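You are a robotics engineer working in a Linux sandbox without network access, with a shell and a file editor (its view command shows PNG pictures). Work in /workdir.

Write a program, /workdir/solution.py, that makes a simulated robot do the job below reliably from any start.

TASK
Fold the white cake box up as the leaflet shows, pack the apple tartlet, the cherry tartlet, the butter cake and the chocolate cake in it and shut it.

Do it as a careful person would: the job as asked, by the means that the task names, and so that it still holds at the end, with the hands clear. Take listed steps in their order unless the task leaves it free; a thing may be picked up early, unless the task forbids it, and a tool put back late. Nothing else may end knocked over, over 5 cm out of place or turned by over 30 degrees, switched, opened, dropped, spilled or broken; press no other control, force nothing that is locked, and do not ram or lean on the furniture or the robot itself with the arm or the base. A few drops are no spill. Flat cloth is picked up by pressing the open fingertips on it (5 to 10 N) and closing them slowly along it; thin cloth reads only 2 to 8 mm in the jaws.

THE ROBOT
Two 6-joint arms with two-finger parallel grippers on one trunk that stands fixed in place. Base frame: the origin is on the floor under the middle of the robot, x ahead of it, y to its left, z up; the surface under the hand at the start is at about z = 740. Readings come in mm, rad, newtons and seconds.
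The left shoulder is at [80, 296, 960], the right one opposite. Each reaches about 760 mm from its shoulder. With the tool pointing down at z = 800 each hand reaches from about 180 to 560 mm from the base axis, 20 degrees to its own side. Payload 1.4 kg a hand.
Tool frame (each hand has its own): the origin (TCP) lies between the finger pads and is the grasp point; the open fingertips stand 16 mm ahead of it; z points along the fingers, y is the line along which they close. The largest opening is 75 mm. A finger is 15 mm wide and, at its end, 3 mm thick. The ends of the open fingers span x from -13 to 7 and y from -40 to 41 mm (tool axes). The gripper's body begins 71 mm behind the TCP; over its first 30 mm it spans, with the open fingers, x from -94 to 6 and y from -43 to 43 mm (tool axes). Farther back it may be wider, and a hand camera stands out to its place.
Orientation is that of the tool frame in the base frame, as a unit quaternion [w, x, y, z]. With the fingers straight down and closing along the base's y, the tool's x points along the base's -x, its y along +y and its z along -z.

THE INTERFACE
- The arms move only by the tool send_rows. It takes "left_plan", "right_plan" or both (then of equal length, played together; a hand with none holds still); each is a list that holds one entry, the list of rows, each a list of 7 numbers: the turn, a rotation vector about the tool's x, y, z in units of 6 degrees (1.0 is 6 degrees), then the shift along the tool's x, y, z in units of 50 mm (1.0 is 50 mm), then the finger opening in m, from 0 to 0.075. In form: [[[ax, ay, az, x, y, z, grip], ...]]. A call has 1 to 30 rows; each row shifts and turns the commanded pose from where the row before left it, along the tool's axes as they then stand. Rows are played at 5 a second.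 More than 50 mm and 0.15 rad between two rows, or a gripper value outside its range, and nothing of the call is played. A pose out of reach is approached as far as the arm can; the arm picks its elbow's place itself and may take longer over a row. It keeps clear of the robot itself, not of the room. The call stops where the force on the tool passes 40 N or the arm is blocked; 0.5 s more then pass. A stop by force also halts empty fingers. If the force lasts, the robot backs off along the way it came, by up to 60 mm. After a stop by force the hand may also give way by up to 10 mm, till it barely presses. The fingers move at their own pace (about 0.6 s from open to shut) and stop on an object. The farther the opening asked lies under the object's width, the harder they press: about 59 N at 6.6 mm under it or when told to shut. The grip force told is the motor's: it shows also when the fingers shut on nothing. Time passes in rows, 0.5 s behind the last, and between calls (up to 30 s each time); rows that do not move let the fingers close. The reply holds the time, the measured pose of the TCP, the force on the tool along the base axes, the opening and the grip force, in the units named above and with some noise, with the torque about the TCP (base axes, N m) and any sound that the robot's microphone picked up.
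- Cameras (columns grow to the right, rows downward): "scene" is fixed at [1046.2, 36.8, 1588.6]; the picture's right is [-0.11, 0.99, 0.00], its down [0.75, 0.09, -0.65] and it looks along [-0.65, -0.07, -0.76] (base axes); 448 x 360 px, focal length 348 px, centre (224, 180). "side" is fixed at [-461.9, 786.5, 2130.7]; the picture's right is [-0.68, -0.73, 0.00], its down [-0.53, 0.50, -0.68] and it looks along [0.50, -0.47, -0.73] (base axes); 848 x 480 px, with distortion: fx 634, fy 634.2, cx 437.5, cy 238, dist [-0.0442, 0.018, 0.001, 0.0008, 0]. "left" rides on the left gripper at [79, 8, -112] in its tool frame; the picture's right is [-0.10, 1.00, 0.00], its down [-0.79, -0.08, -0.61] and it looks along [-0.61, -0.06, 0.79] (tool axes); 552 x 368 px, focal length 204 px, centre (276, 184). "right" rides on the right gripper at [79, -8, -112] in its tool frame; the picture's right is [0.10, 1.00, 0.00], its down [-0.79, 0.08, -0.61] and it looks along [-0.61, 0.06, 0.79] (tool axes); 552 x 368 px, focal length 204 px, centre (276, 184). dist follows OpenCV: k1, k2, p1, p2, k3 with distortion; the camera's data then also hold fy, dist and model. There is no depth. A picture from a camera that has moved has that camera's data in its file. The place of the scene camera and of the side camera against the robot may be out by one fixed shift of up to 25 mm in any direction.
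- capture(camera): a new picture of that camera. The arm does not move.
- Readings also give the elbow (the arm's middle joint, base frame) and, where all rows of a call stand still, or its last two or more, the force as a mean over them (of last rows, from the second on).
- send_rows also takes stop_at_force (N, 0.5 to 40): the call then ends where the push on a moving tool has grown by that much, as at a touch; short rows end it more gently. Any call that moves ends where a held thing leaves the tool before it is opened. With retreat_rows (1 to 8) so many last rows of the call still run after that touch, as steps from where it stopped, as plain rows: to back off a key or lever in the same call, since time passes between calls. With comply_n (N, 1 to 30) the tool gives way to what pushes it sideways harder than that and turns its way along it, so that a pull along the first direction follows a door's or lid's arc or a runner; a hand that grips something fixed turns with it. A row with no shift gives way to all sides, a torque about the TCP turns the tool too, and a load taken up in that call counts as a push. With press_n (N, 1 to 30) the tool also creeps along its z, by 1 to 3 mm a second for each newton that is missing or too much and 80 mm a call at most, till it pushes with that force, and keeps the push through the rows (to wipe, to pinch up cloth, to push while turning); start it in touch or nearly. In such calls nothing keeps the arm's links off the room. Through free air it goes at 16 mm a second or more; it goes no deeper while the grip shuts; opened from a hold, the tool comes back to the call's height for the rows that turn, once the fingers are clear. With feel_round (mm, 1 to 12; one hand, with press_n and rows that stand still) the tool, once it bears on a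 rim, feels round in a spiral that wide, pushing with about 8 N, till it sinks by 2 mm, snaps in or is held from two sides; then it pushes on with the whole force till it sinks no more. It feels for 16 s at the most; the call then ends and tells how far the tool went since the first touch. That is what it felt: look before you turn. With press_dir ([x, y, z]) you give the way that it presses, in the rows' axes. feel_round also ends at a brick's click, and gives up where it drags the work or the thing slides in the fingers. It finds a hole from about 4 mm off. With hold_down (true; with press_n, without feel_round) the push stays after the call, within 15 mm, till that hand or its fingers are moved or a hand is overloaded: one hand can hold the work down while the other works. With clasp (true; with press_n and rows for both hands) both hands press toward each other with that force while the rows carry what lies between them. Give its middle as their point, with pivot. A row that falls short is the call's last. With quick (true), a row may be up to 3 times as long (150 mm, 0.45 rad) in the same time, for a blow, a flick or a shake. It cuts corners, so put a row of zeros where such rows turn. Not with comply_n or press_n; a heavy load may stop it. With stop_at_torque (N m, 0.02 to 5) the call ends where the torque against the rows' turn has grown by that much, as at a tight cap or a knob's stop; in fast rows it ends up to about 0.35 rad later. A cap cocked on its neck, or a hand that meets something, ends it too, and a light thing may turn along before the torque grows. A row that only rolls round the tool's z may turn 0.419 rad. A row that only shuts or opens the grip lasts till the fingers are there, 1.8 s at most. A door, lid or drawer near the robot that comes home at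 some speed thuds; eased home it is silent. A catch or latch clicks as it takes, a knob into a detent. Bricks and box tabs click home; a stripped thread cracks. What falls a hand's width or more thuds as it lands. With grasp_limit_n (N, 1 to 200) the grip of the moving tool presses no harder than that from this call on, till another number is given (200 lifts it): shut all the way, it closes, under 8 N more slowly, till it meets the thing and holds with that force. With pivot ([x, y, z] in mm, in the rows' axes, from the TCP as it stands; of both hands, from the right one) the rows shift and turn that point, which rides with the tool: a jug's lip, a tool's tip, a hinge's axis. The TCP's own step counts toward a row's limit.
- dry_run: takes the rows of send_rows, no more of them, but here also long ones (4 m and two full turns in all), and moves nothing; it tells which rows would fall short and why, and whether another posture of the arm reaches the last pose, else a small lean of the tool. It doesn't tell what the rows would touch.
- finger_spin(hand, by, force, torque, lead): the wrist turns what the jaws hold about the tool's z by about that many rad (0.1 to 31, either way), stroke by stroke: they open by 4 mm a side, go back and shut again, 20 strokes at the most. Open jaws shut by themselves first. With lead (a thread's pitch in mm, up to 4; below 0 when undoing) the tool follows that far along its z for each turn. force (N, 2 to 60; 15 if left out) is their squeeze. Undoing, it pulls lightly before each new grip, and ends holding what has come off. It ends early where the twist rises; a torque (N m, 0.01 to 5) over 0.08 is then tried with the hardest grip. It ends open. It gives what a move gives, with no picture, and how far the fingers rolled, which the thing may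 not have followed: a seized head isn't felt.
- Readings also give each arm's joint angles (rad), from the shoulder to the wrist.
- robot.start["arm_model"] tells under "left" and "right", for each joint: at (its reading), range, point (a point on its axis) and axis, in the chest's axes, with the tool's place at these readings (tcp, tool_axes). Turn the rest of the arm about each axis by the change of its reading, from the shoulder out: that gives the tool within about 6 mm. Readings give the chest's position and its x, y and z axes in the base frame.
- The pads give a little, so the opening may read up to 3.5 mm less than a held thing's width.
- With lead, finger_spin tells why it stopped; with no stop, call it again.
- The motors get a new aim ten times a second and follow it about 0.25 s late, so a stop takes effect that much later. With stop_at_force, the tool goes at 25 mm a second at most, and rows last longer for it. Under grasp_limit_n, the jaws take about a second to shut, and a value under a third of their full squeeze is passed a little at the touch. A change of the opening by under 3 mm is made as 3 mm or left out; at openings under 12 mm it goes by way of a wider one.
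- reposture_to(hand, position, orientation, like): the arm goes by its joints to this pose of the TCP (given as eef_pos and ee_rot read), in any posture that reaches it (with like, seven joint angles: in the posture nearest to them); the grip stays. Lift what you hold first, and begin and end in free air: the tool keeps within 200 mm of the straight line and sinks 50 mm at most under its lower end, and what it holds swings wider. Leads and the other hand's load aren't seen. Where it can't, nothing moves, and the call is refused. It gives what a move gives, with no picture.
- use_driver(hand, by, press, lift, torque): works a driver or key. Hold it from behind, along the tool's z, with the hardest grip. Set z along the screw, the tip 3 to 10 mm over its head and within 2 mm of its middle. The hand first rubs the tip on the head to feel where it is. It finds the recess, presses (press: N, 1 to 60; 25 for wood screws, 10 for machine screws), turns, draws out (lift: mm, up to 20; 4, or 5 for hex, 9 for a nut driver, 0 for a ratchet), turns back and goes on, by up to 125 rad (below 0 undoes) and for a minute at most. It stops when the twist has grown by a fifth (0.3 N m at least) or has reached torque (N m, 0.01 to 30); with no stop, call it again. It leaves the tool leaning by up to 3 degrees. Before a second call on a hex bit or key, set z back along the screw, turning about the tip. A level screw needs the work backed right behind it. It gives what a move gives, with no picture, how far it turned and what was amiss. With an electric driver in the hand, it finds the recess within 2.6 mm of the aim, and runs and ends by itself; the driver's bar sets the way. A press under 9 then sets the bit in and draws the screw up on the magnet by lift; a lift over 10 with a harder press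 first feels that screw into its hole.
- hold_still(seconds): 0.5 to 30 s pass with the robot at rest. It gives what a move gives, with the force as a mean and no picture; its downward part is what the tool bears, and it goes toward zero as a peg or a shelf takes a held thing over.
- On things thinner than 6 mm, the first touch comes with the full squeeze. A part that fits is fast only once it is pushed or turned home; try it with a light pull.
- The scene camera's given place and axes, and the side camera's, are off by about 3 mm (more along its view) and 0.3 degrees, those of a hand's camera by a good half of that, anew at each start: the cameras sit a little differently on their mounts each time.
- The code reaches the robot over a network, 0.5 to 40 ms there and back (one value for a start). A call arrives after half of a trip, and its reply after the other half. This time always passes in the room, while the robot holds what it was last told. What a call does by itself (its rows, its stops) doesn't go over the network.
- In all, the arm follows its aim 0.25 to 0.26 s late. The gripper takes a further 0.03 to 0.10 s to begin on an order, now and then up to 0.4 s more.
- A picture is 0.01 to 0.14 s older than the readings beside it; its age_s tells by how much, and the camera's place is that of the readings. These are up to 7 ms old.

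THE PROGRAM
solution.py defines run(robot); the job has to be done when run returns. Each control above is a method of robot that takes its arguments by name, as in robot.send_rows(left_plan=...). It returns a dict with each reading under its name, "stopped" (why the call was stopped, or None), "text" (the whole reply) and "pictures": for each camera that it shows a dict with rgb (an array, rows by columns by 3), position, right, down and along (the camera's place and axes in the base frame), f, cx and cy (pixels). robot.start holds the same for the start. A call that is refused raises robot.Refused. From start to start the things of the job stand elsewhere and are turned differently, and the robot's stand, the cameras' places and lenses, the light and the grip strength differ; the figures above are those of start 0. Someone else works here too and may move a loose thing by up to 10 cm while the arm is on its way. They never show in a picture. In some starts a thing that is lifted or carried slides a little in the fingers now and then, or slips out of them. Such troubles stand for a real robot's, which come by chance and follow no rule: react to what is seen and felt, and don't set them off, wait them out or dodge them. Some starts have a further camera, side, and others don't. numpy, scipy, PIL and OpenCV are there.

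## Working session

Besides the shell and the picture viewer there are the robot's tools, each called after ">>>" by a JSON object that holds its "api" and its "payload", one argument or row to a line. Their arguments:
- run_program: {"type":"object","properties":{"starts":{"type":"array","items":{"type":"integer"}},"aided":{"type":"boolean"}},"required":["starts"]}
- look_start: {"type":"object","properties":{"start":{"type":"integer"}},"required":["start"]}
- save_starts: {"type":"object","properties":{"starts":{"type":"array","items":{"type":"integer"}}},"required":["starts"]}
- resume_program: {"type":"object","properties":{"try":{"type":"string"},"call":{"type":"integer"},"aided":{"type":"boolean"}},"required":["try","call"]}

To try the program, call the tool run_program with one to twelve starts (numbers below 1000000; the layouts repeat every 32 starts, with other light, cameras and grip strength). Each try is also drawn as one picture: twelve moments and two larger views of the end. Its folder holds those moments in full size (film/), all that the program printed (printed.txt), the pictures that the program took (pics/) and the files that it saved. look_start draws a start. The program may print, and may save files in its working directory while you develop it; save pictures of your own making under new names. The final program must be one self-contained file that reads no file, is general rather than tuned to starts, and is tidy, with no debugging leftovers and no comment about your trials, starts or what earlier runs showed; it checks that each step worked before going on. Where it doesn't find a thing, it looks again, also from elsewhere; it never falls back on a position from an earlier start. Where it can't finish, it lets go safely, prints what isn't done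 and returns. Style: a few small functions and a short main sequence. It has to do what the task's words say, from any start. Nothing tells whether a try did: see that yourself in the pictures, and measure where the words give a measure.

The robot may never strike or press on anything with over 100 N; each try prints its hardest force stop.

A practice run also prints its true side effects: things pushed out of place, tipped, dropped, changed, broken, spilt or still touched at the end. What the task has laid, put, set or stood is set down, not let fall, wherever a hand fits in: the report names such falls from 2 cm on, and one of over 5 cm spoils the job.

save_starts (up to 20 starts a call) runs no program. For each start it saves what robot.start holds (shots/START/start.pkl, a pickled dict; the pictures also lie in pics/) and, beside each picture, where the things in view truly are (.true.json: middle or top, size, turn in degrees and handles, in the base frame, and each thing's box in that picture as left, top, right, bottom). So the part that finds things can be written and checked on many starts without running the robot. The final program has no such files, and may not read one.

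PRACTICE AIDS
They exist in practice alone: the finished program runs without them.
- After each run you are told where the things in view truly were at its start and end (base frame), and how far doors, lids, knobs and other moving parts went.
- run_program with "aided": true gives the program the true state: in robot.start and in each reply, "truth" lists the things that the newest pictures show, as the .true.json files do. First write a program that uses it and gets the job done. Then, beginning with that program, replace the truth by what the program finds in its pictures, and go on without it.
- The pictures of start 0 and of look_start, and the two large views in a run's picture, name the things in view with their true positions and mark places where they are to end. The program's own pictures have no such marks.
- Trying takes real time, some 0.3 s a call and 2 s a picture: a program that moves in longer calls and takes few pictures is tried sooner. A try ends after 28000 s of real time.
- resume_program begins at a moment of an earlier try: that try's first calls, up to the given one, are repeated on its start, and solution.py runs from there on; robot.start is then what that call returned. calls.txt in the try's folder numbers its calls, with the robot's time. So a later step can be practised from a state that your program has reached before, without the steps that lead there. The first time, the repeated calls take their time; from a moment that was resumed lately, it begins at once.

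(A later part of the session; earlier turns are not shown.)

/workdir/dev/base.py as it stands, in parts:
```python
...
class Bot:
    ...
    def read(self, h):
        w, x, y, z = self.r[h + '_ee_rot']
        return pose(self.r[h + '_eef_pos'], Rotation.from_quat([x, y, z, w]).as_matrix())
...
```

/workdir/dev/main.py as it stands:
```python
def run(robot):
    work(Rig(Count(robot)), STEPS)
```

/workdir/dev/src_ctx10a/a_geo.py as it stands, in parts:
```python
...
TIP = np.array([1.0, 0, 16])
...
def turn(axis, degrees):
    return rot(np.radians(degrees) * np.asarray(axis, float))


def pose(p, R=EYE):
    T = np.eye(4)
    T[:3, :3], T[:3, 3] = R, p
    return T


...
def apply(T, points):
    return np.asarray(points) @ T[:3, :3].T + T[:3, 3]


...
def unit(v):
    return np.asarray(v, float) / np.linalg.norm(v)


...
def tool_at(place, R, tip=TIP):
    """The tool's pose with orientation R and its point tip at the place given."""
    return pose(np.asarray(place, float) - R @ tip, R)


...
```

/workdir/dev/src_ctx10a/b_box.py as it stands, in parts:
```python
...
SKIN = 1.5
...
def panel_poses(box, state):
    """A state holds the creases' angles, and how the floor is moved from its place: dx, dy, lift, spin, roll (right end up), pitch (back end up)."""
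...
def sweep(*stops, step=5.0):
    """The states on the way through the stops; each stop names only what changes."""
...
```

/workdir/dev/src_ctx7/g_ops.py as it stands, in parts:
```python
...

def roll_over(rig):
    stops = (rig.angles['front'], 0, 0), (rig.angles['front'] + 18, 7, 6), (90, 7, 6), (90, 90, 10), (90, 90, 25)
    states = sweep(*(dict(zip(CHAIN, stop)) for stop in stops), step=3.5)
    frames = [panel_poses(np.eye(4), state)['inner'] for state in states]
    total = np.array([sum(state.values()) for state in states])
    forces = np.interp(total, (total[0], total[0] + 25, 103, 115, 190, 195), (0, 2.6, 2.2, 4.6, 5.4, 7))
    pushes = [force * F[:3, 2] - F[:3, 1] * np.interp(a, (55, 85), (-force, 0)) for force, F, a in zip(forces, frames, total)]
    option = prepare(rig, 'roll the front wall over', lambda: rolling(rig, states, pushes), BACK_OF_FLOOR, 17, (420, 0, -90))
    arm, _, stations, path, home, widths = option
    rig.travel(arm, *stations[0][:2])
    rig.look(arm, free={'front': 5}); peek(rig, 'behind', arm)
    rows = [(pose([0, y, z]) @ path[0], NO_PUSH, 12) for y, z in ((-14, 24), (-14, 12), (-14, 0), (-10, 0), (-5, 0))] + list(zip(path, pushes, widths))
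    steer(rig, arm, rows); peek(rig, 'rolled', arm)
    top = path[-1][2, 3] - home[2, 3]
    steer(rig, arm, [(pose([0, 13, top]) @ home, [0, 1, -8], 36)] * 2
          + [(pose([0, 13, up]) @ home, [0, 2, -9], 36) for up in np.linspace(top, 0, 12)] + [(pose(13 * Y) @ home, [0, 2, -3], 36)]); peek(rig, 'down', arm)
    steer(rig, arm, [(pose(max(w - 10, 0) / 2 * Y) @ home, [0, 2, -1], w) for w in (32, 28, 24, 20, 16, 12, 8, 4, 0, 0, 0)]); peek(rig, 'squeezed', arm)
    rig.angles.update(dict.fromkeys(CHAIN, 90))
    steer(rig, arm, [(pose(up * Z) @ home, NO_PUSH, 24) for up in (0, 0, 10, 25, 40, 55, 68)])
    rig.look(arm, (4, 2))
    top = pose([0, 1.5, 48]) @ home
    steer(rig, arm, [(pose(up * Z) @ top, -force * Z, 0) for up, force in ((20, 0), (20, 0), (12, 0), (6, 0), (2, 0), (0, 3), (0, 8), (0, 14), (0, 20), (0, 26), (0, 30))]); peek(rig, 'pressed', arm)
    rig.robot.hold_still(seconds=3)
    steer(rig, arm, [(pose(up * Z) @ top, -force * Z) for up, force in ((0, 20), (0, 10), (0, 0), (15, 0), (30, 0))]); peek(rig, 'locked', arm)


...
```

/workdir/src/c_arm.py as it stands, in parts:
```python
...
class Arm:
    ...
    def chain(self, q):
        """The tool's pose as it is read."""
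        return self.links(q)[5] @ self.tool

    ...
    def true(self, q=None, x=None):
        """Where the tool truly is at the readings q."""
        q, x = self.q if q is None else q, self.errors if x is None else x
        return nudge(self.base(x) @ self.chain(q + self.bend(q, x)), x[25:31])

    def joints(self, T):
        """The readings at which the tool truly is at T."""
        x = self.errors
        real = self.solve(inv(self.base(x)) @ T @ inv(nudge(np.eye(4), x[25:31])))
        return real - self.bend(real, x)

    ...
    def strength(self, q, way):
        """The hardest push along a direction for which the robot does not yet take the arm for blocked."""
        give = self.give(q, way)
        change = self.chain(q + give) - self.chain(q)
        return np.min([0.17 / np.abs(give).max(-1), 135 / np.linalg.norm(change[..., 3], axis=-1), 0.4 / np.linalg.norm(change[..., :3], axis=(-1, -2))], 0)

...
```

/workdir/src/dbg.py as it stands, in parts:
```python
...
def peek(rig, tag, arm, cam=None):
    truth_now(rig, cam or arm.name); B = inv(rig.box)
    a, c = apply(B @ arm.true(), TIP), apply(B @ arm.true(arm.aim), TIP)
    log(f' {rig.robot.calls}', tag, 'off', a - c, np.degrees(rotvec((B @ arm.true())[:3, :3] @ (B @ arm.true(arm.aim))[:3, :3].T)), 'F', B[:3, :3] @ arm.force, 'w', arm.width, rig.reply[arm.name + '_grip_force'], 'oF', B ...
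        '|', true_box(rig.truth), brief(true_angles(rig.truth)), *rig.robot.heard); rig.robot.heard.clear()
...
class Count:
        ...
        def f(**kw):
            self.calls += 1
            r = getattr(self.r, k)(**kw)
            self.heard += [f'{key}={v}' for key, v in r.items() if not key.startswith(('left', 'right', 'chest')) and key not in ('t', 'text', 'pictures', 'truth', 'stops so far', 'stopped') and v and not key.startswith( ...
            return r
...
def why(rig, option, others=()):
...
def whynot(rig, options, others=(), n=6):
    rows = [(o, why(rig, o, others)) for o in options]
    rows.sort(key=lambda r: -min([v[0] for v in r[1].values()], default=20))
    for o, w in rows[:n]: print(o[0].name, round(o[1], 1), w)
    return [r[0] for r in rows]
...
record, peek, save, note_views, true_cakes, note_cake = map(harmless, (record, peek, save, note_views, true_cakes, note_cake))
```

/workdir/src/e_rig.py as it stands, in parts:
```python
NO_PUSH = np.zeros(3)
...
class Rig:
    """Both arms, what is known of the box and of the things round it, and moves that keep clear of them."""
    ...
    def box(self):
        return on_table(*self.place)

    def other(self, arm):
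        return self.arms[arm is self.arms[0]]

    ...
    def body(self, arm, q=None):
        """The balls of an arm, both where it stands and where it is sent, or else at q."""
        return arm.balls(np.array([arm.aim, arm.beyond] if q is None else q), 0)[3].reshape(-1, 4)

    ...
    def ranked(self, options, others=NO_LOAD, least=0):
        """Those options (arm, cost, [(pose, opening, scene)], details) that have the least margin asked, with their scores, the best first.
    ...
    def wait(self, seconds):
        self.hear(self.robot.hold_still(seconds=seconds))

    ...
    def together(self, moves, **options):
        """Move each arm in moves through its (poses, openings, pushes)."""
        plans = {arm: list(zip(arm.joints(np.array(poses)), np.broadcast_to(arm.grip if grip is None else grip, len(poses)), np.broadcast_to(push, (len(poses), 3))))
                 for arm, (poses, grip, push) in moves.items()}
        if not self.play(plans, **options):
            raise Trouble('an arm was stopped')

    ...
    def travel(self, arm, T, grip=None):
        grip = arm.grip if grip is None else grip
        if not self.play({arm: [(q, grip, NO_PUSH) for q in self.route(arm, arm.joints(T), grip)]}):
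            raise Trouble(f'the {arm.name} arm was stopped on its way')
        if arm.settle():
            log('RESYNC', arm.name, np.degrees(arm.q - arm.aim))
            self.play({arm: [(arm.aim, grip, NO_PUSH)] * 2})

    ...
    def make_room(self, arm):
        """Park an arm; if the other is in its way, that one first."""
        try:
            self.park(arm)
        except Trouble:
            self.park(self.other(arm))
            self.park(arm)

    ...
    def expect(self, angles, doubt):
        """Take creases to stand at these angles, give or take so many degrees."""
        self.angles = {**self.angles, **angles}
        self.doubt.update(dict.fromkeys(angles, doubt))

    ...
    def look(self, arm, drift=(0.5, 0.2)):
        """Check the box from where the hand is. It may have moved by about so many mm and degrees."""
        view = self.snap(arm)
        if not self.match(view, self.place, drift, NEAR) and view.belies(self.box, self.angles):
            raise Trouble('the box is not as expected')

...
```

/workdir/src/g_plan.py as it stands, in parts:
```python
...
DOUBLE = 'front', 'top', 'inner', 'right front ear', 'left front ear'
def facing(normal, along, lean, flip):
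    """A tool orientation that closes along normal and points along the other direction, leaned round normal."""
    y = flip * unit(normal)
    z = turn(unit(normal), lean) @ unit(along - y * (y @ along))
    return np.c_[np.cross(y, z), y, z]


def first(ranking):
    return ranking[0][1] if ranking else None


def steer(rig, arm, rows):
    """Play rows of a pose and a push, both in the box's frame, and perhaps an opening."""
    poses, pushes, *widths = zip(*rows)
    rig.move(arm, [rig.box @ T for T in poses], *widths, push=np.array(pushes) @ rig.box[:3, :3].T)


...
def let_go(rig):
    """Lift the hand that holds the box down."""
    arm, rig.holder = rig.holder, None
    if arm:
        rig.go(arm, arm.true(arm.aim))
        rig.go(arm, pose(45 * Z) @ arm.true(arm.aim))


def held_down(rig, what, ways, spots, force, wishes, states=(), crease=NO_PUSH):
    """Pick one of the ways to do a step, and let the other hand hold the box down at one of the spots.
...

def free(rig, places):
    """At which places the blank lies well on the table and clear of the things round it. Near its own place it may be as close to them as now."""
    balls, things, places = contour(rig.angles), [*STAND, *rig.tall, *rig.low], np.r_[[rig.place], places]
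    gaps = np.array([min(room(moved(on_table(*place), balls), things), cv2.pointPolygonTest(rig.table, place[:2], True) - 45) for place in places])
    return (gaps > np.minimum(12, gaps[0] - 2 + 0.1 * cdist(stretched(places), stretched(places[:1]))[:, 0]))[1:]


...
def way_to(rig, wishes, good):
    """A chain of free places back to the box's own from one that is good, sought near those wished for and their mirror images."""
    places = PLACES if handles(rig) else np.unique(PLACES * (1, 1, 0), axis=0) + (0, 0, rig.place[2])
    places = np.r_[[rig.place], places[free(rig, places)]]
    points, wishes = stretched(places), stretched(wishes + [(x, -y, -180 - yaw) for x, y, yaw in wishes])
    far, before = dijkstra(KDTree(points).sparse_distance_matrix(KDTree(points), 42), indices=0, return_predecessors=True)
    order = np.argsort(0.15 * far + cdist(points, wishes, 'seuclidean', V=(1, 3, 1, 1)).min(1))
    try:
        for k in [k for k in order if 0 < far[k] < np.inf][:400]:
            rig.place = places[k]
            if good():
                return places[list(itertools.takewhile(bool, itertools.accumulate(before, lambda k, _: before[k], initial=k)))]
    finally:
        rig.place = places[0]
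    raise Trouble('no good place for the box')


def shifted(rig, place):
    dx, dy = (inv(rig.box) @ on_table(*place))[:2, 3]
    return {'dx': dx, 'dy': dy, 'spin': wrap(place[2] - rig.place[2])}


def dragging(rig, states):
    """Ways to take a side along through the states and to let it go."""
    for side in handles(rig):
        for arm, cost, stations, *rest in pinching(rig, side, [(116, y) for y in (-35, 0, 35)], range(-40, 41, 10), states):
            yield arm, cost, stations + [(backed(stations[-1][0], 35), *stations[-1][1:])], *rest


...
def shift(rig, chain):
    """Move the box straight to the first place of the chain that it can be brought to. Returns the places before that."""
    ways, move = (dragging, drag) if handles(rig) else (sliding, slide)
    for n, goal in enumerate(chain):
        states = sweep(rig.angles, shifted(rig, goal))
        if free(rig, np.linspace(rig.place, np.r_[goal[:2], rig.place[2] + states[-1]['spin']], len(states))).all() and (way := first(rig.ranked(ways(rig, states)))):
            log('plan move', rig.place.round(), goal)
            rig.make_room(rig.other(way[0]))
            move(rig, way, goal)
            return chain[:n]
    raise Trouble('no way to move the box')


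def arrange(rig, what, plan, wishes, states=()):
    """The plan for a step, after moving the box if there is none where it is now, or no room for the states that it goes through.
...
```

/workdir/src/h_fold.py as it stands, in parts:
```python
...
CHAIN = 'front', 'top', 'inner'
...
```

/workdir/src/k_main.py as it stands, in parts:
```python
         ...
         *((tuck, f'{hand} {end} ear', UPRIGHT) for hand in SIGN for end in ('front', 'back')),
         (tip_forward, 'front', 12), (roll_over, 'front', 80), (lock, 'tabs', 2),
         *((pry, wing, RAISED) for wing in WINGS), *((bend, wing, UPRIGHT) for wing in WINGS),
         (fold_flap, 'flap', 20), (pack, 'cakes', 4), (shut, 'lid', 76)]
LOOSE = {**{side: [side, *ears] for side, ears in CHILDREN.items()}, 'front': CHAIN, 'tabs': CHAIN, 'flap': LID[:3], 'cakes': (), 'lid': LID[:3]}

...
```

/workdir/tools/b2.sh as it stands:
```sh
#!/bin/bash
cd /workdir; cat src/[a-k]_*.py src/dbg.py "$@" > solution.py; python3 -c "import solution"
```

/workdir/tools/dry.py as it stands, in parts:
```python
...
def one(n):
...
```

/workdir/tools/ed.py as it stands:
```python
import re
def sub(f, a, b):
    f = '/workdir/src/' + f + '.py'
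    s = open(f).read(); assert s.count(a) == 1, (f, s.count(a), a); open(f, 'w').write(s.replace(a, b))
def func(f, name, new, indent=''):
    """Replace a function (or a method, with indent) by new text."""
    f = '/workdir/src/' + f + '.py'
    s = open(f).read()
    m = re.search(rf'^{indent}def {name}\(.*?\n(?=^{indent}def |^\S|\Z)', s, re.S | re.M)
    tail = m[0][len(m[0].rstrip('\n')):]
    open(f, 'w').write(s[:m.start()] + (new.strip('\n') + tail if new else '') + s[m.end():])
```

```bash
cd /workdir && for r in 049 050 051 052; do echo == $r; cut -c1-260 runs/${r}_start4/log.txt; done; cat dev/r.py; cat tools/X tools/F
```

```text
== 049
STEP roll_over front
plan move [418.  -3. 310.] [400. -25. -40.]
  look240 235 260 296 [-0.5  1.   0.7  0.1  0.   0.1]  
 243 pinched off [2.8 1.7 1.8] [ 0.2 -0.2 -0.3] F [-1.5 -1.8  0.1] w 2.1 50.0 oF [0.1 0.6 0.5] | [405. -10. 742. -50.   0.] fro=19.8 lbe=88.7 lfe=90.6 ls=81.0 rbe=92.4 rfe=86.0 rs=85.8
  look246 225 251 285 [5.1 0.5 0.1 0.2 0.1 0. ]  
 247 moved off [2.  2.2 1.8] [ 0.1 -0.6 -0. ] F [-0.5  1.5 -0.5] w 34.1 0.1 oF [ 1.1  1.3 -0.1] | [387. -25. 742. -40.   0.] fro=19.5 lfe=90.6 ls=81.0 rbe=92.4 rfe=86.0 rs=86.0
plan roll the front wall over ('right', 3.8) ('left', np.float64(4.9))
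  look251 56 61 183 [-1.5 -0.   1.3 -0.1  0.   0.1]  
home [  3.2 -70.5  20.5] holder [-3.7 42.1  4.4]
  look254 88 113 137 [-1.2 -1.2 -1.2 -0.1  0.5 -0.2]  
 255 behind off [ 2.1 -0.4 -0.3] [-0.5 -0.2 -0.4] F [ 0.2 -0.2  0.4] w 12.2 0.0 oF [ 0.8  1.1 15.6] | [387. -25. 741. -40.   0.] fro=19.5 lbe=88.7 lfe=90.6 ls=81.0 rbe=92.4 rfe=86.0 rs=86.0
 258 rolled off [ 6.1  0.6 -5.3] [-0.1 -0.9 -0.2] F [-0.6  0.8  4.5] w 47.8 1.0 oF [ 0.1  1.7 16.4] | [387. -25. 741. -40.   0.] fro=86.7 inn=29.6 lbe=88.7 lfe=89.9 ls=90.2 rbe=92.4 rfe=89.4 rs=89.8 top=92.1
STOP stopped in row 12 (right hand): the held thing left the tool; the commanded pose is now the measured one
 261 down off [ 2.9 -1.1 -5.5] [-0.  -0.6  0. ] F [-0.  -1.3  0.7] w 35.0 2.7 oF [0.3 0.8 1.1] | [386. -26. 741. -40.   0.] fro=90.4 inn=47.3 lbe=88.7 lfe=90.9 ls=90.3 rbe=92.4 rfe=90.4 rs=90.3 top=97.7
STOP stopped in row 2 (right hand): the held thing left the tool; the commanded pose is now the measured one
 264 w28 off [ 0.4  2.3 -0.5] [ 0.8 -0.1 -0. ] F [1.  0.5 0.2] w 28.2 1.3 oF [ 0.2 -0.1  0.6] | [387. -22. 741. -41.   0.] fro=88.5 inn=58.3 lbe=88.5 lfe=89.5 ls=89.6 rbe=92.2 rfe=89.5 rs=89.6 top=93.9
 266 w20 off [0.5 7.8 0. ] [ 1.9 -0.3 -0.1] F [1.1 0.9 0.1] w 21.1 15.1 oF [ 0.2  0.1 -0.4] | [390. -18. 742. -41.   0.] fro=88.7 inn=66.2 lbe=88.5 lfe=89.5 ls=89.6 rbe=92.2 rfe=89.5 rs=89.9 top=93.7
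 268 w16 off [1.6 9.2 3.4] [ 2.3 -0.4 -0. ] F [-0.5 -0.2  1.3] w 17.8 20.9 oF [-0.8  0.3  1.1] | [390. -18. 743. -41.   2.] fro=88.6 inn=81.3 lbe=88.5 lfe=89.5 ls=89.1 rbe=92.1 rfe=89.5 rs=89.3 top=83.7
 270 w13 off [ 0.8 10.1  3.8] [ 2.4 -0.4  0.1] F [1.2 1.4 1.7] w 15.8 28.1 oF [ 0.  -0.6  1.6] | [391. -18. 744. -41.   2.] fro=88.7 inn=89.5 lbe=88.5 lfe=89.5 ls=89.0 rbe=92.1 rfe=89.5 rs=89.1 top=78.5
 272 light off [0.3 8.4 2.2] [ 1.9 -0.3  0.1] F [0.1 1.5 0.8] w 16.0 10.5 oF [-0.1  0.3 -0.2] | [389. -19. 743. -41.   1.] fro=88.7 inn=89.9 lbe=88.5 lfe=89.5 ls=89.0 rbe=92.1 rfe=89.5 rs=89.1 top=78.2
 274 waited off [0.3 8.2 2.1] [ 1.9 -0.3  0.1] F [1.  1.2 0.1] w 15.8 10.5 oF [-0.2 -1.1  0.2] | [389. -19. 743. -41.   1.] fro=88.7 inn=90.4 lbe=88.5 lfe=89.5 ls=88.9 rbe=92.1 rfe=89.5 rs=89.1 top=77.9
 276 pull4 off [0.7 8.5 9.5] [ 2.1 -0.5  0.1] F [ 0.6 -0.   9.3] w 15.8 10.0 oF [0.  0.9 0.1] | [389. -19. 742. -41.   0.] fro=88.7 inn=90.6 lbe=88.5 lfe=89.5 ls=88.9 rbe=92.1 rfe=89.5 rs=89.1 top=77.7
 278 pull8 off [1.3 7.9 9.3] [ 2.1 -0.5  0.1] F [-0.7 -1.1 15. ] w 15.8 10.0 oF [ 0.1 -0.2  0.8] | [389. -19. 741. -41.   0.] fro=88.8 inn=90.8 lbe=88.5 lfe=89.5 ls=88.9 rbe=92.1 rfe=89.5 rs=89.1 top=77.7
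 280 pull14 off [1.1 7.9 8.1] [ 2.3 -0.6  0.1] F [-0.7 -0.9 19.1] w 16.0 11.3 oF [-0.5 -0.8 -0.1] | [389. -19. 741. -41.   0.] fro=88.8 inn=91.0 lbe=88.5 lfe=89.5 ls=88.9 rbe=92.1 rfe=89.5 rs=89.1 top=77.6
 282 hard off [1.3 5.7 7.9] [ 1.7 -0.4 -0.4] F [ 0.5 -0.8  4.6] w 8.6 49.2 oF [-0.8  1.6  2.5] | [389. -17. 743. -41.   1.] fro=89.8 inn=106.1 lbe=88.4 lfe=89.6 ls=88.5 rbe=92.1 rfe=89.6 rs=88.5 top=74.2
 286 standing 0 off [0.7 0.5 0.7] [-0.   0.  -0.1] F [-0.7 -0.2 -0.4] w 23.7 0.2 oF [ 1.4  1.2 -0.4] | [387. -20. 742. -41.   0.] fro=89.5 inn=101.5 lbe=88.4 lfe=89.6 ls=88.6 rbe=92.0 rfe=89.6 rs=88.6 top=77.4
SAVED roll_over at call 286
== 050
down w 36.5 3.3 Fz 4.5 tipz 757.8 [90.5, 97.6, 47.8] tab [-40.6   9. ] 0.0
squeezed w 8.6 31.5 Fz 3.5 tipz 757.9 [90.3, 71.5, 108.7] tab [-67.5   4.2] 0.0
waited w 8.6 31.5 Fz 3.6 tipz 757.8 [90.3, 71.5, 108.7] tab [-67.5   4.2] 0.0
limit 30 w 8.6 32.1 Fz 3.5 tipz 757.8 [90.3, 71.5, 108.7] tab [-67.5   4.2] 0.0
limit 20 w 8.6 31.2 Fz 3.2 tipz 757.8 [90.3, 71.5, 108.7] tab [-67.5   4.2] 0.0
limit 14 w 8.6 31.9 Fz 3.3 tipz 757.8 [90.3, 71.5, 108.7] tab [-67.5   4.2] 0.0
limit 10 w 8.6 31.7 Fz 4.3 tipz 757.8 [90.3, 71.5, 108.7] tab [-67.5   4.2] 0.0
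limit 7 w 8.6 31.3 Fz 4.3 tipz 757.8 [90.3, 71.5, 108.7] tab [-67.5   4.2] 0.0
limit 5 w 8.6 32.5 Fz 3.9 tipz 757.8 [90.3, 71.5, 108.7] tab [-67.5   4.2] 0.0
open w 23.7 0.1 Fz 1.8 tipz 756.9 [89.7, 69.7, 108.4] tab [-65.9   4.5] 0.0
== 051
down w 36.5 2.9 Fz 4.9 tipz 757.6 [90.5, 97.6, 47.8] tab [-40.6   9. ] 0.0
squeezed w 8.8 25.3 Fz 3.3 tipz 757.9 [90.2, 71.2, 108.9] tab [-67.4   4.2] 0.0
cmd 6 w 8.6 35.1 Fz 3.8 tipz 757.9 [90.2, 71.2, 109.0] tab [-67.5   4.2] 0.0
cmd 0 w 8.6 35.3 Fz 3.5 tipz 757.9 [90.2, 71.2, 109.0] tab [-67.5   4.2] 0.0
cmd 7 w 8.6 35.3 Fz 3.1 tipz 757.9 [90.2, 71.2, 109.0] tab [-67.5   4.2] 0.0
cmd 0 w 8.6 35.0 Fz 3.5 tipz 757.9 [90.2, 71.2, 109.0] tab [-67.5   4.2] 0.0
cmd 8 w 8.6 35.2 Fz 3.3 tipz 757.9 [90.2, 71.2, 109.0] tab [-67.5   4.2] 0.0
cmd 0 w 8.6 35.4 Fz 2.8 tipz 757.9 [90.2, 71.2, 109.0] tab [-67.5   4.2] 0.0
cmd 9 w 8.5 50.8 Fz 3.8 tipz 757.8 [90.2, 71.8, 108.4] tab [-67.5   4.2] 0.0
cmd 0 w 8.5 49.8 Fz 3.7 tipz 757.8 [90.2, 71.8, 108.4] tab [-67.5   4.2] 0.0
cmd 10 w 10.6 7.9 Fz 4.0 tipz 757.5 [89.9, 69.4, 108.8] tab [-66.    4.5] 0.0
cmd 0 w 8.6 37.3 Fz 3.9 tipz 757.6 [90.2, 71.0, 109.2] tab [-67.5   4.3] 0.0
cmd 11 w 11.0 2.0 Fz 3.2 tipz 757.4 [89.8, 69.7, 108.5] tab [-66.    4.5] 0.0
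cmd 0 w 8.3 49.9 Fz 2.7 tipz 757.5 [90.1, 70.2, 110.0] tab [-67.6   4.4] 0.0
cmd 12 w 12.6 0.7 Fz 1.9 tipz 757.3 [89.7, 72.5, 106.3] tab [-66.4   4.2] 0.0
cmd 0 w 8.5 50.0 Fz 3.0 tipz 757.3 [90.0, 74.2, 106.2] tab [-67.6   3.9] 0.0
cmd 13 w 12.6 1.0 Fz 2.2 tipz 757.2 [89.6, 74.8, 104.0] tab [-66.3   3.9] 0.0
open w 23.5 0.1 Fz 1.9 tipz 757.3 [89.6, 75.1, 103.8] tab [-66.4   3.9] 0.0
== 052
down w 36.5 2.9 Fz 4.9 tipz 757.6 [90.5, 97.6, 47.8] tab [-40.6   9. ] 0.0
squeezed w 8.8 25.3 Fz 3.3 tipz 757.9 [90.2, 71.2, 108.9] tab [-67.4   4.2] 0.0
up w 12.8 0.0 Fz -1.1 tipz 767.8 [89.7, 73.7, 105.1] tab [-66.3   4. ] 0.0
clamp w 8.5 49.9 Fz -0.1 tipz 768.1 [89.9, 74.4, 105.9] tab [-67.5   3.9] 0.0
preload w 8.5 50.3 Fz 25.8 tipz 767.2 [90.2, 74.2, 106.1] tab [-67.5   3.9] 0.0
ease w 14.9 22.7 Fz 19.1 tipz 756.3 [90.6, 75.6, 103.3] tab [-66.3   3.7] 0.0
relax w 11.0 3.1 Fz 2.5 tipz 757.5 [90.4, 75.9, 103.0] tab [-66.3   3.7] 0.0
up w 12.8 0.6 Fz -1.7 tipz 767.4 [89.6, 76.7, 102.2] tab [-66.3   3.7] 0.0
clamp w 8.6 49.9 Fz 0.4 tipz 767.6 [89.9, 77.2, 103.3] tab [-67.6   3.6] 0.0
preload w 8.6 49.8 Fz 23.4 tipz 766.7 [90.3, 77.1, 103.3] tab [-67.5   3.5] 0.0
STOP stopped in row 2 (right hand): the force on the tool passed its limit at 66 N (the readings are from after the stop); the commanded pose is now the measured one
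ease w 18.6 0.0 Fz 0.3 tipz 757.9 [89.5, 77.2, 101.7] tab [-66.3   3.6] 0.0
relax w 10.2 5.8 Fz -4.3 tipz 772.5 [89.6, 77.9, 102.2] tab [-67.3   3.5] 5.0
open w 24.2 0.1 Fz -2.1 tipz 773.1 [89.5, 77.8, 101.1] tab [-66.3   3.6] 0.0
def run(robot):
    rig = load(robot, RESUME)
    if isinstance(ONLY, list):
        for action, part in ONLY:
            log('STEP', action, part); globals()[action](rig, part); save(rig, action)
    else:
        work(rig, STEPS[ONLY or 0:])
#!/bin/bash
cat /workdir/runs/$(ls /workdir/runs | tail -1)/log.txt | grep -v -E "^  look|pinched|moved" | sed -E 's/[lr]be=[-0-9.]+ //g; s/ \[[^]]*\] F / F /' | /workdir/tools/F ${1:-200}
#!/bin/bash
sed -E 's/ oF \[[^]]*\]//; s/ +/ /g; s/\[ /[/g; s/\. / /g; s/np.float64//g' | grep -v -E "^SAVED|^RESYNC" | cut -c1-${1:-200}
```

```bash
cd /workdir && cp -r src dev/src_ctx11a && python3 - <<'E'
import sys; sys.path.insert(0,'tools')
from ed import *
func('h_fold','rolling','''
def rolling(state, x, R, flip):
    """The back of one finger behind the inner wall's edge, while the other opens to come down outside: pose, push, opening."""
    F, total = panel_poses(np.eye(4), state)['inner'], sum(state.values())
    roll, width = turn(X, np.interp(state['front'], (45, 90), (6, 0))), np.interp(total, (110, 145), (12, 48))
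    finger = roll @ unit([0, 0.21, 1])
    inward = F[:3, 1] if np.cross(finger, F[:3, 1])[0] > 0 else -finger
    tip = apply(F, [x, -174.5 if x else -171.5, -SKIN]) + ((17 if x else 14) - 5 * abs(R[2, 0])) * inward
    force = np.interp(total, (45, 103, 115, 190, 195), (2.6, 2.2, 4.6, 5.4, 7))
    return tool_at(tip, roll @ R, TIP + flip * (width / 2 + 2) * Y), force * (F[:3, 2] + np.interp(total, (55, 85), (1, 0)) * F[:3, 1]), width


def straddling(state, x, R, flip):
    """A finger on either side of a wall that has been rolled over before: pose, push, opening."""
    width = np.interp(state['front'], (55, 90), (75, 56))
    return tool_at([x, -75.5 - 47 * np.cos(np.radians(state['front'])), 25], R, TIP - flip * width / 2 * Y), 4 * Y, width


def closing(rig, hand, states):
    """Ways to take the front wall through the states with the hand set like that, and then to stand astride it on the floor."""
    scenes = {k: rig.scene(('floor', *CHAIN), **states[k]) for k in np.linspace(0, len(states) - 1, 7).astype(int)}
    for x, lean, flip in itertools.product((0, 45, -45), (0, -15, 15, -30, 30, -40, 40), (1, -1)):
        R = facing(Y, -Z, lean, flip)
        rows = [(T, min(1, k / 5) * push, width) for k, state in enumerate(states) for T, push, width in [hand(state, x, R, flip)]]
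        home = tool_at([x, -70.5, 3.5 + 5 * abs(R[2, 0])], R)
        stations = [(pose([0, -14, up]) @ rows[0][0], 0) for up in (42, 0)] + [(rows[k][0], k) for k in scenes] + [(home, len(rows) - 1)]
        for arm in rig.arms:
            yield arm, abs(lean) / 4, [(rig.box @ T, rows[k][2], scenes[k], rig.box[:3, :3] @ rows[k][1]) for T, k in stations], rows, home
''')
func('h_fold','roll_over','''
def roll_over(rig):
    """Push the front wall up and the inner wall over the ears, and squeeze the two together."""
    now = [rig.angles.get(name, 0) for name in CHAIN]
    hand, stops = (rolling, [(min(now[0] + 18, 90), 7, 6), (90, 7, 6), (90, 90, 10), (90, 90, 25)]) if sum(now) < 140 else (straddling, [(90, 0, 0)])
    states = sweep(*(dict(zip(CHAIN, np.maximum(stop, now))) for stop in [now, *stops]), step=3.5)
    spots = list(itertools.product((-40, -20, 0, 20, 40), (20, 42)))
    arm, _, stations, rows, home = held_down(rig, 'roll the front wall over', lambda: closing(rig, hand, states), spots, 17, [(400, -30, -45), (400, 0, -25)], crease=X)
    rig.travel(arm, *stations[0][:2])
    rig.look(arm); peek(rig, 'behind', arm)
    steer(rig, arm, [(pose([0, y, z]) @ rows[0][0], *rows[0][1:]) for y, z in ((-14, 27), (-14, 12), (-14, 0), (-10, 0), (-5, 0))] + rows); peek(rig, 'rolled', arm)
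    top = (rows[-1][0] - home)[2, 3]
    steer(rig, arm, [(pose([0, 13, up]) @ home, [0, 2, -force], 36) for up, force in [(top, 8)] * 2 + [(up, 9) for up in np.linspace(top, 0, 12)] + [(0, 3)]]); peek(rig, 'down', arm)
    steer(rig, arm, [(pose(max(w - 10, 0) / 2 * Y) @ home, [0, 2, -1], w) for w in (32, 28, 24, 20, 16, 12, 8, 4, 0, 0, 0)]); peek(rig, 'squeezed', arm)
    # Each time that the fingers ease off, the tabs settle further into their slots.
    for _ in range(5):
        steer(rig, arm, [(home, -2 * Z, w) for w in (13, 13, 13, 0, 0, 0)]); peek(rig, 'ratchet', arm)
    steer(rig, arm, [(pose(up * Z) @ home, NO_PUSH, w) for up, w in ((0, 13), (0, 13), (0, 18), (0, 24), (10, 24), (25, 24), (40, 24), (55, 24), (68, 24))])
    let_go(rig); peek(rig, f'standing {rig.clicks}', arm)
    rig.expect(dict.fromkeys(CHAIN, 90), 1)
    rig.look(arm, (4, 2))
''')
func('h_fold','locking','''
def locking(rig, wish):
    """Ways to set the shut fingertips crosswise on the front wall, near the place along it that is wished for."""
    scene = rig.scene(DOUBLE)
    for arm, x, lean, flip in itertools.product(rig.arms, (0, 35, -35), range(-30, 31, 10), (1, -1)):
        T = tool_at([x, -68, 50], turn(Y, lean) @ facing(X, -Z, 0, flip))
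        force = min(30, arm.strength(arm.joints(rig.box @ T), -Z))
        yield arm, abs(lean) / 3 + abs(x - wish) / 5 + 30 - force, [(rig.box @ pose(up * Z) @ T, 0, scene) for up in (40, 0)], T, force
''')
func('h_fold','lock','''
def lock(rig, x):
    """Press on top of the front wall."""
    arm, _, stations, T, force = arrange(rig, 'press the tabs home', lambda least: first(rig.ranked(locking(rig, x), least=least)), [(400, -30, -45)])
    rig.make_room(rig.other(arm))
    rig.travel(arm, *stations[0][:2])
    rig.look(arm)
    steer(rig, arm, [(pose(up * Z) @ T, NO_PUSH) for up in (30, 20, 12, 6, 2)] + [(T, -part * force * Z) for part in (0.1, 0.25, 0.45, 0.65, 0.85, 1)]); peek(rig, 'pressed', arm)
    rig.wait(3)
    steer(rig, arm, [(pose(up * Z) @ T, -part * force * Z) for up, part in ((0, 0.6), (0, 0.3), (0, 0), (15, 0), (40, 0))]); peek(rig, f'locked {rig.clicks}', arm)
    rig.look(arm, (2, 1))


def close_front(rig, tabs):
    """Roll the front wall over, and press it down till both its tabs have clicked into their slots."""
    roll_over(rig)
    for x in (0, 35, -35):
        if rig.clicks < 2 and (x == 0 or rig.clicks):
            lock(rig, x)
    rig.angles[tabs] = rig.clicks
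''')
sub('k_main',"(tip_forward, 'front', 12), (roll_over, 'front', 80), (lock, 'tabs', 2),","(tip_forward, 'front', 12), (close_front, 'tabs', 2),")
sub('k_main',"'front': CHAIN, 'tabs': CHAIN,","'tabs': CHAIN,")
E
tools/b2.sh dev/main.py && time python3 tools/dry.py -v 12 22
```

```text
12: TROUBLE no way to move the box @22 after move [360. -0. -90.] [ 380. 0. -160.] @22 at [ 380.   -0. -160.] sim 862s cpu 22s moves 6
    plan pry up the right side ('left', 0.0) ('right', np.float64(1.0)) @0
    plan pry up the left side ('right', 3.8) ('left', np.float64(5.6)) @1
    plan bend the right side ('right', 12.5) ('left', np.float64(6.6)) @1
    plan bend the left side ('left', 0.0) ('right', np.float64(1.0)) @2
    plan fold the right front ear ('right', 26.8) ('left', np.float64(1.0)) @2
    TROUBLE only 62 @2
    plan fold the right front ear ('right', 3.7) ('left', np.float64(1.0)) @3
    plan move [ 447. -102.  -57.] [400. -25. -80.] @4
    plan fold the right back ear ('right', 26.8) ('left', np.float64(1.0)) @5
    TROUBLE only 62 @5
    plan fold the right back ear ('right', 6.2) ('left', np.float64(1.9)) @5
    plan fold the left front ear ('left', 3.8) ('right', np.float64(1.0)) @6
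    plan fold the left back ear ('left', 3.8) ('right', np.float64(0.0)) @6
    plan move [400. -25. -80.] [480.   0. -70.] @8
    plan tip the box forward ('right', 0.0) ('left', np.float64(4.6)) @8
    plan move [480.   0. -70.] [420. -25. -70.] @18
    plan roll the front wall over ('right', 10.0) ('left', np.float64(1.0)) @19
    plan move [420. -25. -70.] [380.   0. -90.] @20
    plan move [380.  -0. -90.] [360.   0. -90.] @20
    plan pry up the right wing ('left', 7.5) ('right', np.float64(4.9)) @20
    plan pry up the left wing ('right', 7.5) ('left', np.float64(4.9)) @20
    plan bend the right wing ('right', 4.8) ('left', np.float64(4.4)) @20
    plan bend the left wing ('left', 5.8) ('right', np.float64(5.5)) @21
    plan move [360.  -0. -90.] [ 380.    0. -160.] @22
    TROUBLE no way to move the box @22
22: TROUBLE no way to move the box @4 after move [420. -25. 40.] [440. -50. 30.] @4 at [440. -50.  30.] sim 271s cpu 4s moves 3
    plan move [386.  13.  69.] [480.  50.  69.] @0
    plan pry up the right side ('right', 1.0) ('left', np.float64(0.0)) @0
    plan pry up the left side ('left', 3.8) ('right', np.float64(0.0)) @1
    plan bend the right side ('left', 10.5) ('right', np.float64(6.8)) @1
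    plan bend the left side ('right', 2.0) ('left', np.float64(3.2)) @2
    plan move [480.  50.  69.] [420. -25.  40.] @4
    plan move [420. -25.  40.] [440. -50.  30.] @4
    TROUBLE no way to move the box @4
real	0m22.278s
user	0m26.062s
sys	0m0.283s
```

```bash
cd /workdir && cat > /tmp/d.py <<'E'
import sys; sys.argv=['x','-v']; sys.path.insert(0,'/workdir/tools')
import dry; from dry import S, np
real=S.shift
def shift(rig, chain):
    try: return real(rig, chain)
    except S.Trouble:
        print('place',rig.place,'chain',chain)
        for goal in chain:
            states = S.sweep(rig.angles, S.shifted(rig, goal))
            print(goal, S.free(rig, np.linspace(rig.place, np.r_[goal[:2], rig.place[2] + states[-1]['spin']], len(states))))
            S.whynot(rig, list(S.dragging(rig, states)), n=3)
        raise
S.shift=shift
for n in (12,22): dry.one(n)
E
python3 /tmp/d.py
```

```text
(no output)
```

```bash
cd /workdir && python3 - <<'E'
s=open('/tmp/d.py').read()
s=s.replace("    except S.Trouble:\n","    except S.Trouble:\n        sys.stdout=sys.__stdout__\n")
open('/tmp/d.py','w').write(s)
E
python3 /tmp/d.py
```

```text
place [ 380.   -0. -160.] chain [[ 400.    0. -170.]]
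[ 400.    0. -170.] [ True False  True]
left 0.0 {}
left 0.0 {}
left 0.0 {}
place [440. -50.  30.] chain [[400.   0. -70.]
 [420.   0. -60.]
 [440. -25. -50.]
 [460. -50. -40.]
 [460. -50. -30.]
 [460. -50. -20.]
 [460. -50. -10.]
 [460. -50.   0.]
 [460. -50.  10.]
 [460. -50.  20.]]
[400.   0. -70.] [ True False False False False False False False  True  True  True  True  True  True  True  True  True  True  True  True  True]
right 0.0 {}
right 0.0 {}
right 0.0 {}
[420.   0. -60.] [ True False False False False False False False  True  True  True  True  True  True  True  True  True  True  True]
right 0.0 {}
right 0.0 {}
right 0.0 {}
[440. -25. -50.] [ True False False False False False False  True  True  True  True  True  True  True  True  True  True]
left 0.0 {}
left 0.0 {}
right 0.0 {}
[460. -50. -40.] [ True False False  True  True  True False  True  True False  True  True  True  True  True]
left 0.0 {}
left 0.0 {}
right 0.0 {}
[460. -50. -30.] [ True False False  True  True  True False  True  True  True  True  True  True]
left 0.0 {}
left 0.0 {}
right 0.0 {}
[460. -50. -20.] [ True False False  True  True  True False  True  True  True  True]
left 0.0 {}
left 0.0 {}
right 0.0 {}
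[460. -50. -10.] [ True False False  True  True  True False  True  True]
left 0.0 {}
left 0.0 {}
right 0.0 {}
[460. -50.   0.] [ True False False  True  True  True  True]
left 0.0 {}
left 0.0 {}
right 0.0 {}
[460. -50.  10.] [ True False  True  True  True]
left 0.0 {}
left 0.0 {}
left 0.0 {}
[460. -50.  20.] [ True False  True]
left 0.0 {}
left 0.0 {}
left 0.0 {}
```

```bash
cd /workdir && python3 - <<'E'
import sys; sys.path.insert(0,'tools')
from ed import *
sub('g_plan','def free(rig, places):','def free(rig, places, least):')
sub('g_plan','np.minimum(12, gaps[0] - 2','np.minimum(least, gaps[0] - 2')
sub('g_plan','places[free(rig, places)]]','places[free(rig, places, 12)]]')
sub('g_plan',"""        if free(rig, np.linspace(rig.place, np.r_[goal[:2], rig.place[2] + states[-1]['spin']], len(states))).all() and (way := first(rig.ranked(ways(rig, states)))):""",
"""        between = np.linspace(rig.place, np.r_[goal[:2], rig.place[2] + states[-1]['spin']], len(states))
        if (goal is chain[-1] or free(rig, between, 6).all()) and (way := first(rig.ranked(ways(rig, states)))):""")
sub('g_plan',"itertools.accumulate(before, lambda k, _: before[k], initial=k)))]","itertools.accumulate(before, lambda k, _: before[k], initial=k)))]")
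sub('g_plan',"if (goal is chain[-1] or","if (n + 1 == len(chain) or")
E
tools/b2.sh dev/main.py && time python3 tools/dry.py
```

```text
0: ok sim 1246s cpu 15s moves 5
1: ok sim 1210s cpu 18s moves 6
2: ok sim 1195s cpu 19s moves 8
3: ok sim 1182s cpu 16s moves 5
4: ok sim 1277s cpu 16s moves 9
5: ok sim 1150s cpu 16s moves 6
6: ok sim 1145s cpu 17s moves 6
7: ok sim 1218s cpu 18s moves 7
8: ok sim 1166s cpu 15s moves 6
9: ok sim 1151s cpu 17s moves 6
10: ok sim 1167s cpu 15s moves 5
11: ok sim 1149s cpu 10s moves 3
12: ok sim 1208s cpu 20s moves 6
13: ok sim 1215s cpu 17s moves 6
14: ok sim 1154s cpu 48s moves 6
15: ok sim 1202s cpu 35s moves 8
16: ok sim 1182s cpu 14s moves 4
17: ok sim 1177s cpu 17s moves 6
18: ok sim 1197s cpu 18s moves 6
19: ok sim 1116s cpu 16s moves 5
20: ok sim 1129s cpu 16s moves 5
21: ok sim 1223s cpu 15s moves 6
22: ok sim 1207s cpu 17s moves 10
23: ok sim 1130s cpu 14s moves 5
24: ok sim 1172s cpu 16s moves 5
25: ok sim 1189s cpu 25s moves 5
26: ok sim 1062s cpu 12s moves 5
27: ok sim 1176s cpu 19s moves 6
28: ok sim 1196s cpu 17s moves 4
29: ok sim 1196s cpu 30s moves 6
30: ok sim 1214s cpu 22s moves 8
31: TROUBLE no free way for the right arm @5 after fold the left front ear at [360.   0. -70.] sim 347s cpu 5s moves 1
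real	4m52.900s
user	9m37.760s
sys	0m2.934s
```

```bash
cd /workdir && cat > /tmp/d.py <<'E'
import sys; sys.argv=['x','-v']; sys.path.insert(0,'/workdir/tools')
import dry; from dry import S, np
import traceback
real=S.Rig.route
def route(rig, arm, goal, width):
    try: return real(rig, arm, goal, width)
    except S.Trouble:
        o=sys.stdout; sys.stdout=sys.__stdout__
        print([f.name for f in traceback.extract_stack()][-7:], 'holder', rig.holder and rig.holder.name)
        others=rig.body(rig.other(arm))
        for q in (arm.aim, goal): print(np.degrees(q).round(), arm.true(q)[:3,3].round(), S.why(rig,(arm,0,[(arm.true(q),width,rig.scene())]),others))
        print(rig.other(arm).true()[:3,3].round())
        sys.stdout=o
        raise
S.Rig.route=route
for n in (31,): print(dry.one(n))
E
python3 /tmp/d.py
```

```text
['work', '<lambda>', 'achieve', 'tuck', 'pinch', 'travel', 'route'] holder left
[  0.  -3. 115.  68.  90.  -0.] [ 271. -300.  946.] {}
[63. 42. 83. 58. 93. 45.] [219.  57. 824.] {'other': (12, 0)}
[498.  56. 758.]
31: TROUBLE no free way for the right arm @6 after fold the left front ear at [360.   0. -70.] sim 347s cpu 6s moves 1
    plan pry up the right side ('left', 0.0) ('right', np.float64(0.0)) @0
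    plan pry up the left side ('right', 0.0) ('left', np.float64(0.0)) @0
    plan bend the right side ('right', 10.5) ('left', np.float64(2.3)) @1
    plan bend the left side ('left', 1.0) ('right', np.float64(6.8)) @2
    plan fold the right front ear ('right', 6.2) ('left', np.float64(0.0)) @3
    plan fold the right back ear ('right', 6.2) ('left', np.float64(1.8)) @3
    plan move [359.  65. -88.] [360.   0. -70.] @5
    plan fold the left front ear ('right', 26.8) ('left', np.float64(1.0)) @5
    TROUBLE no free way for the right arm @6
```

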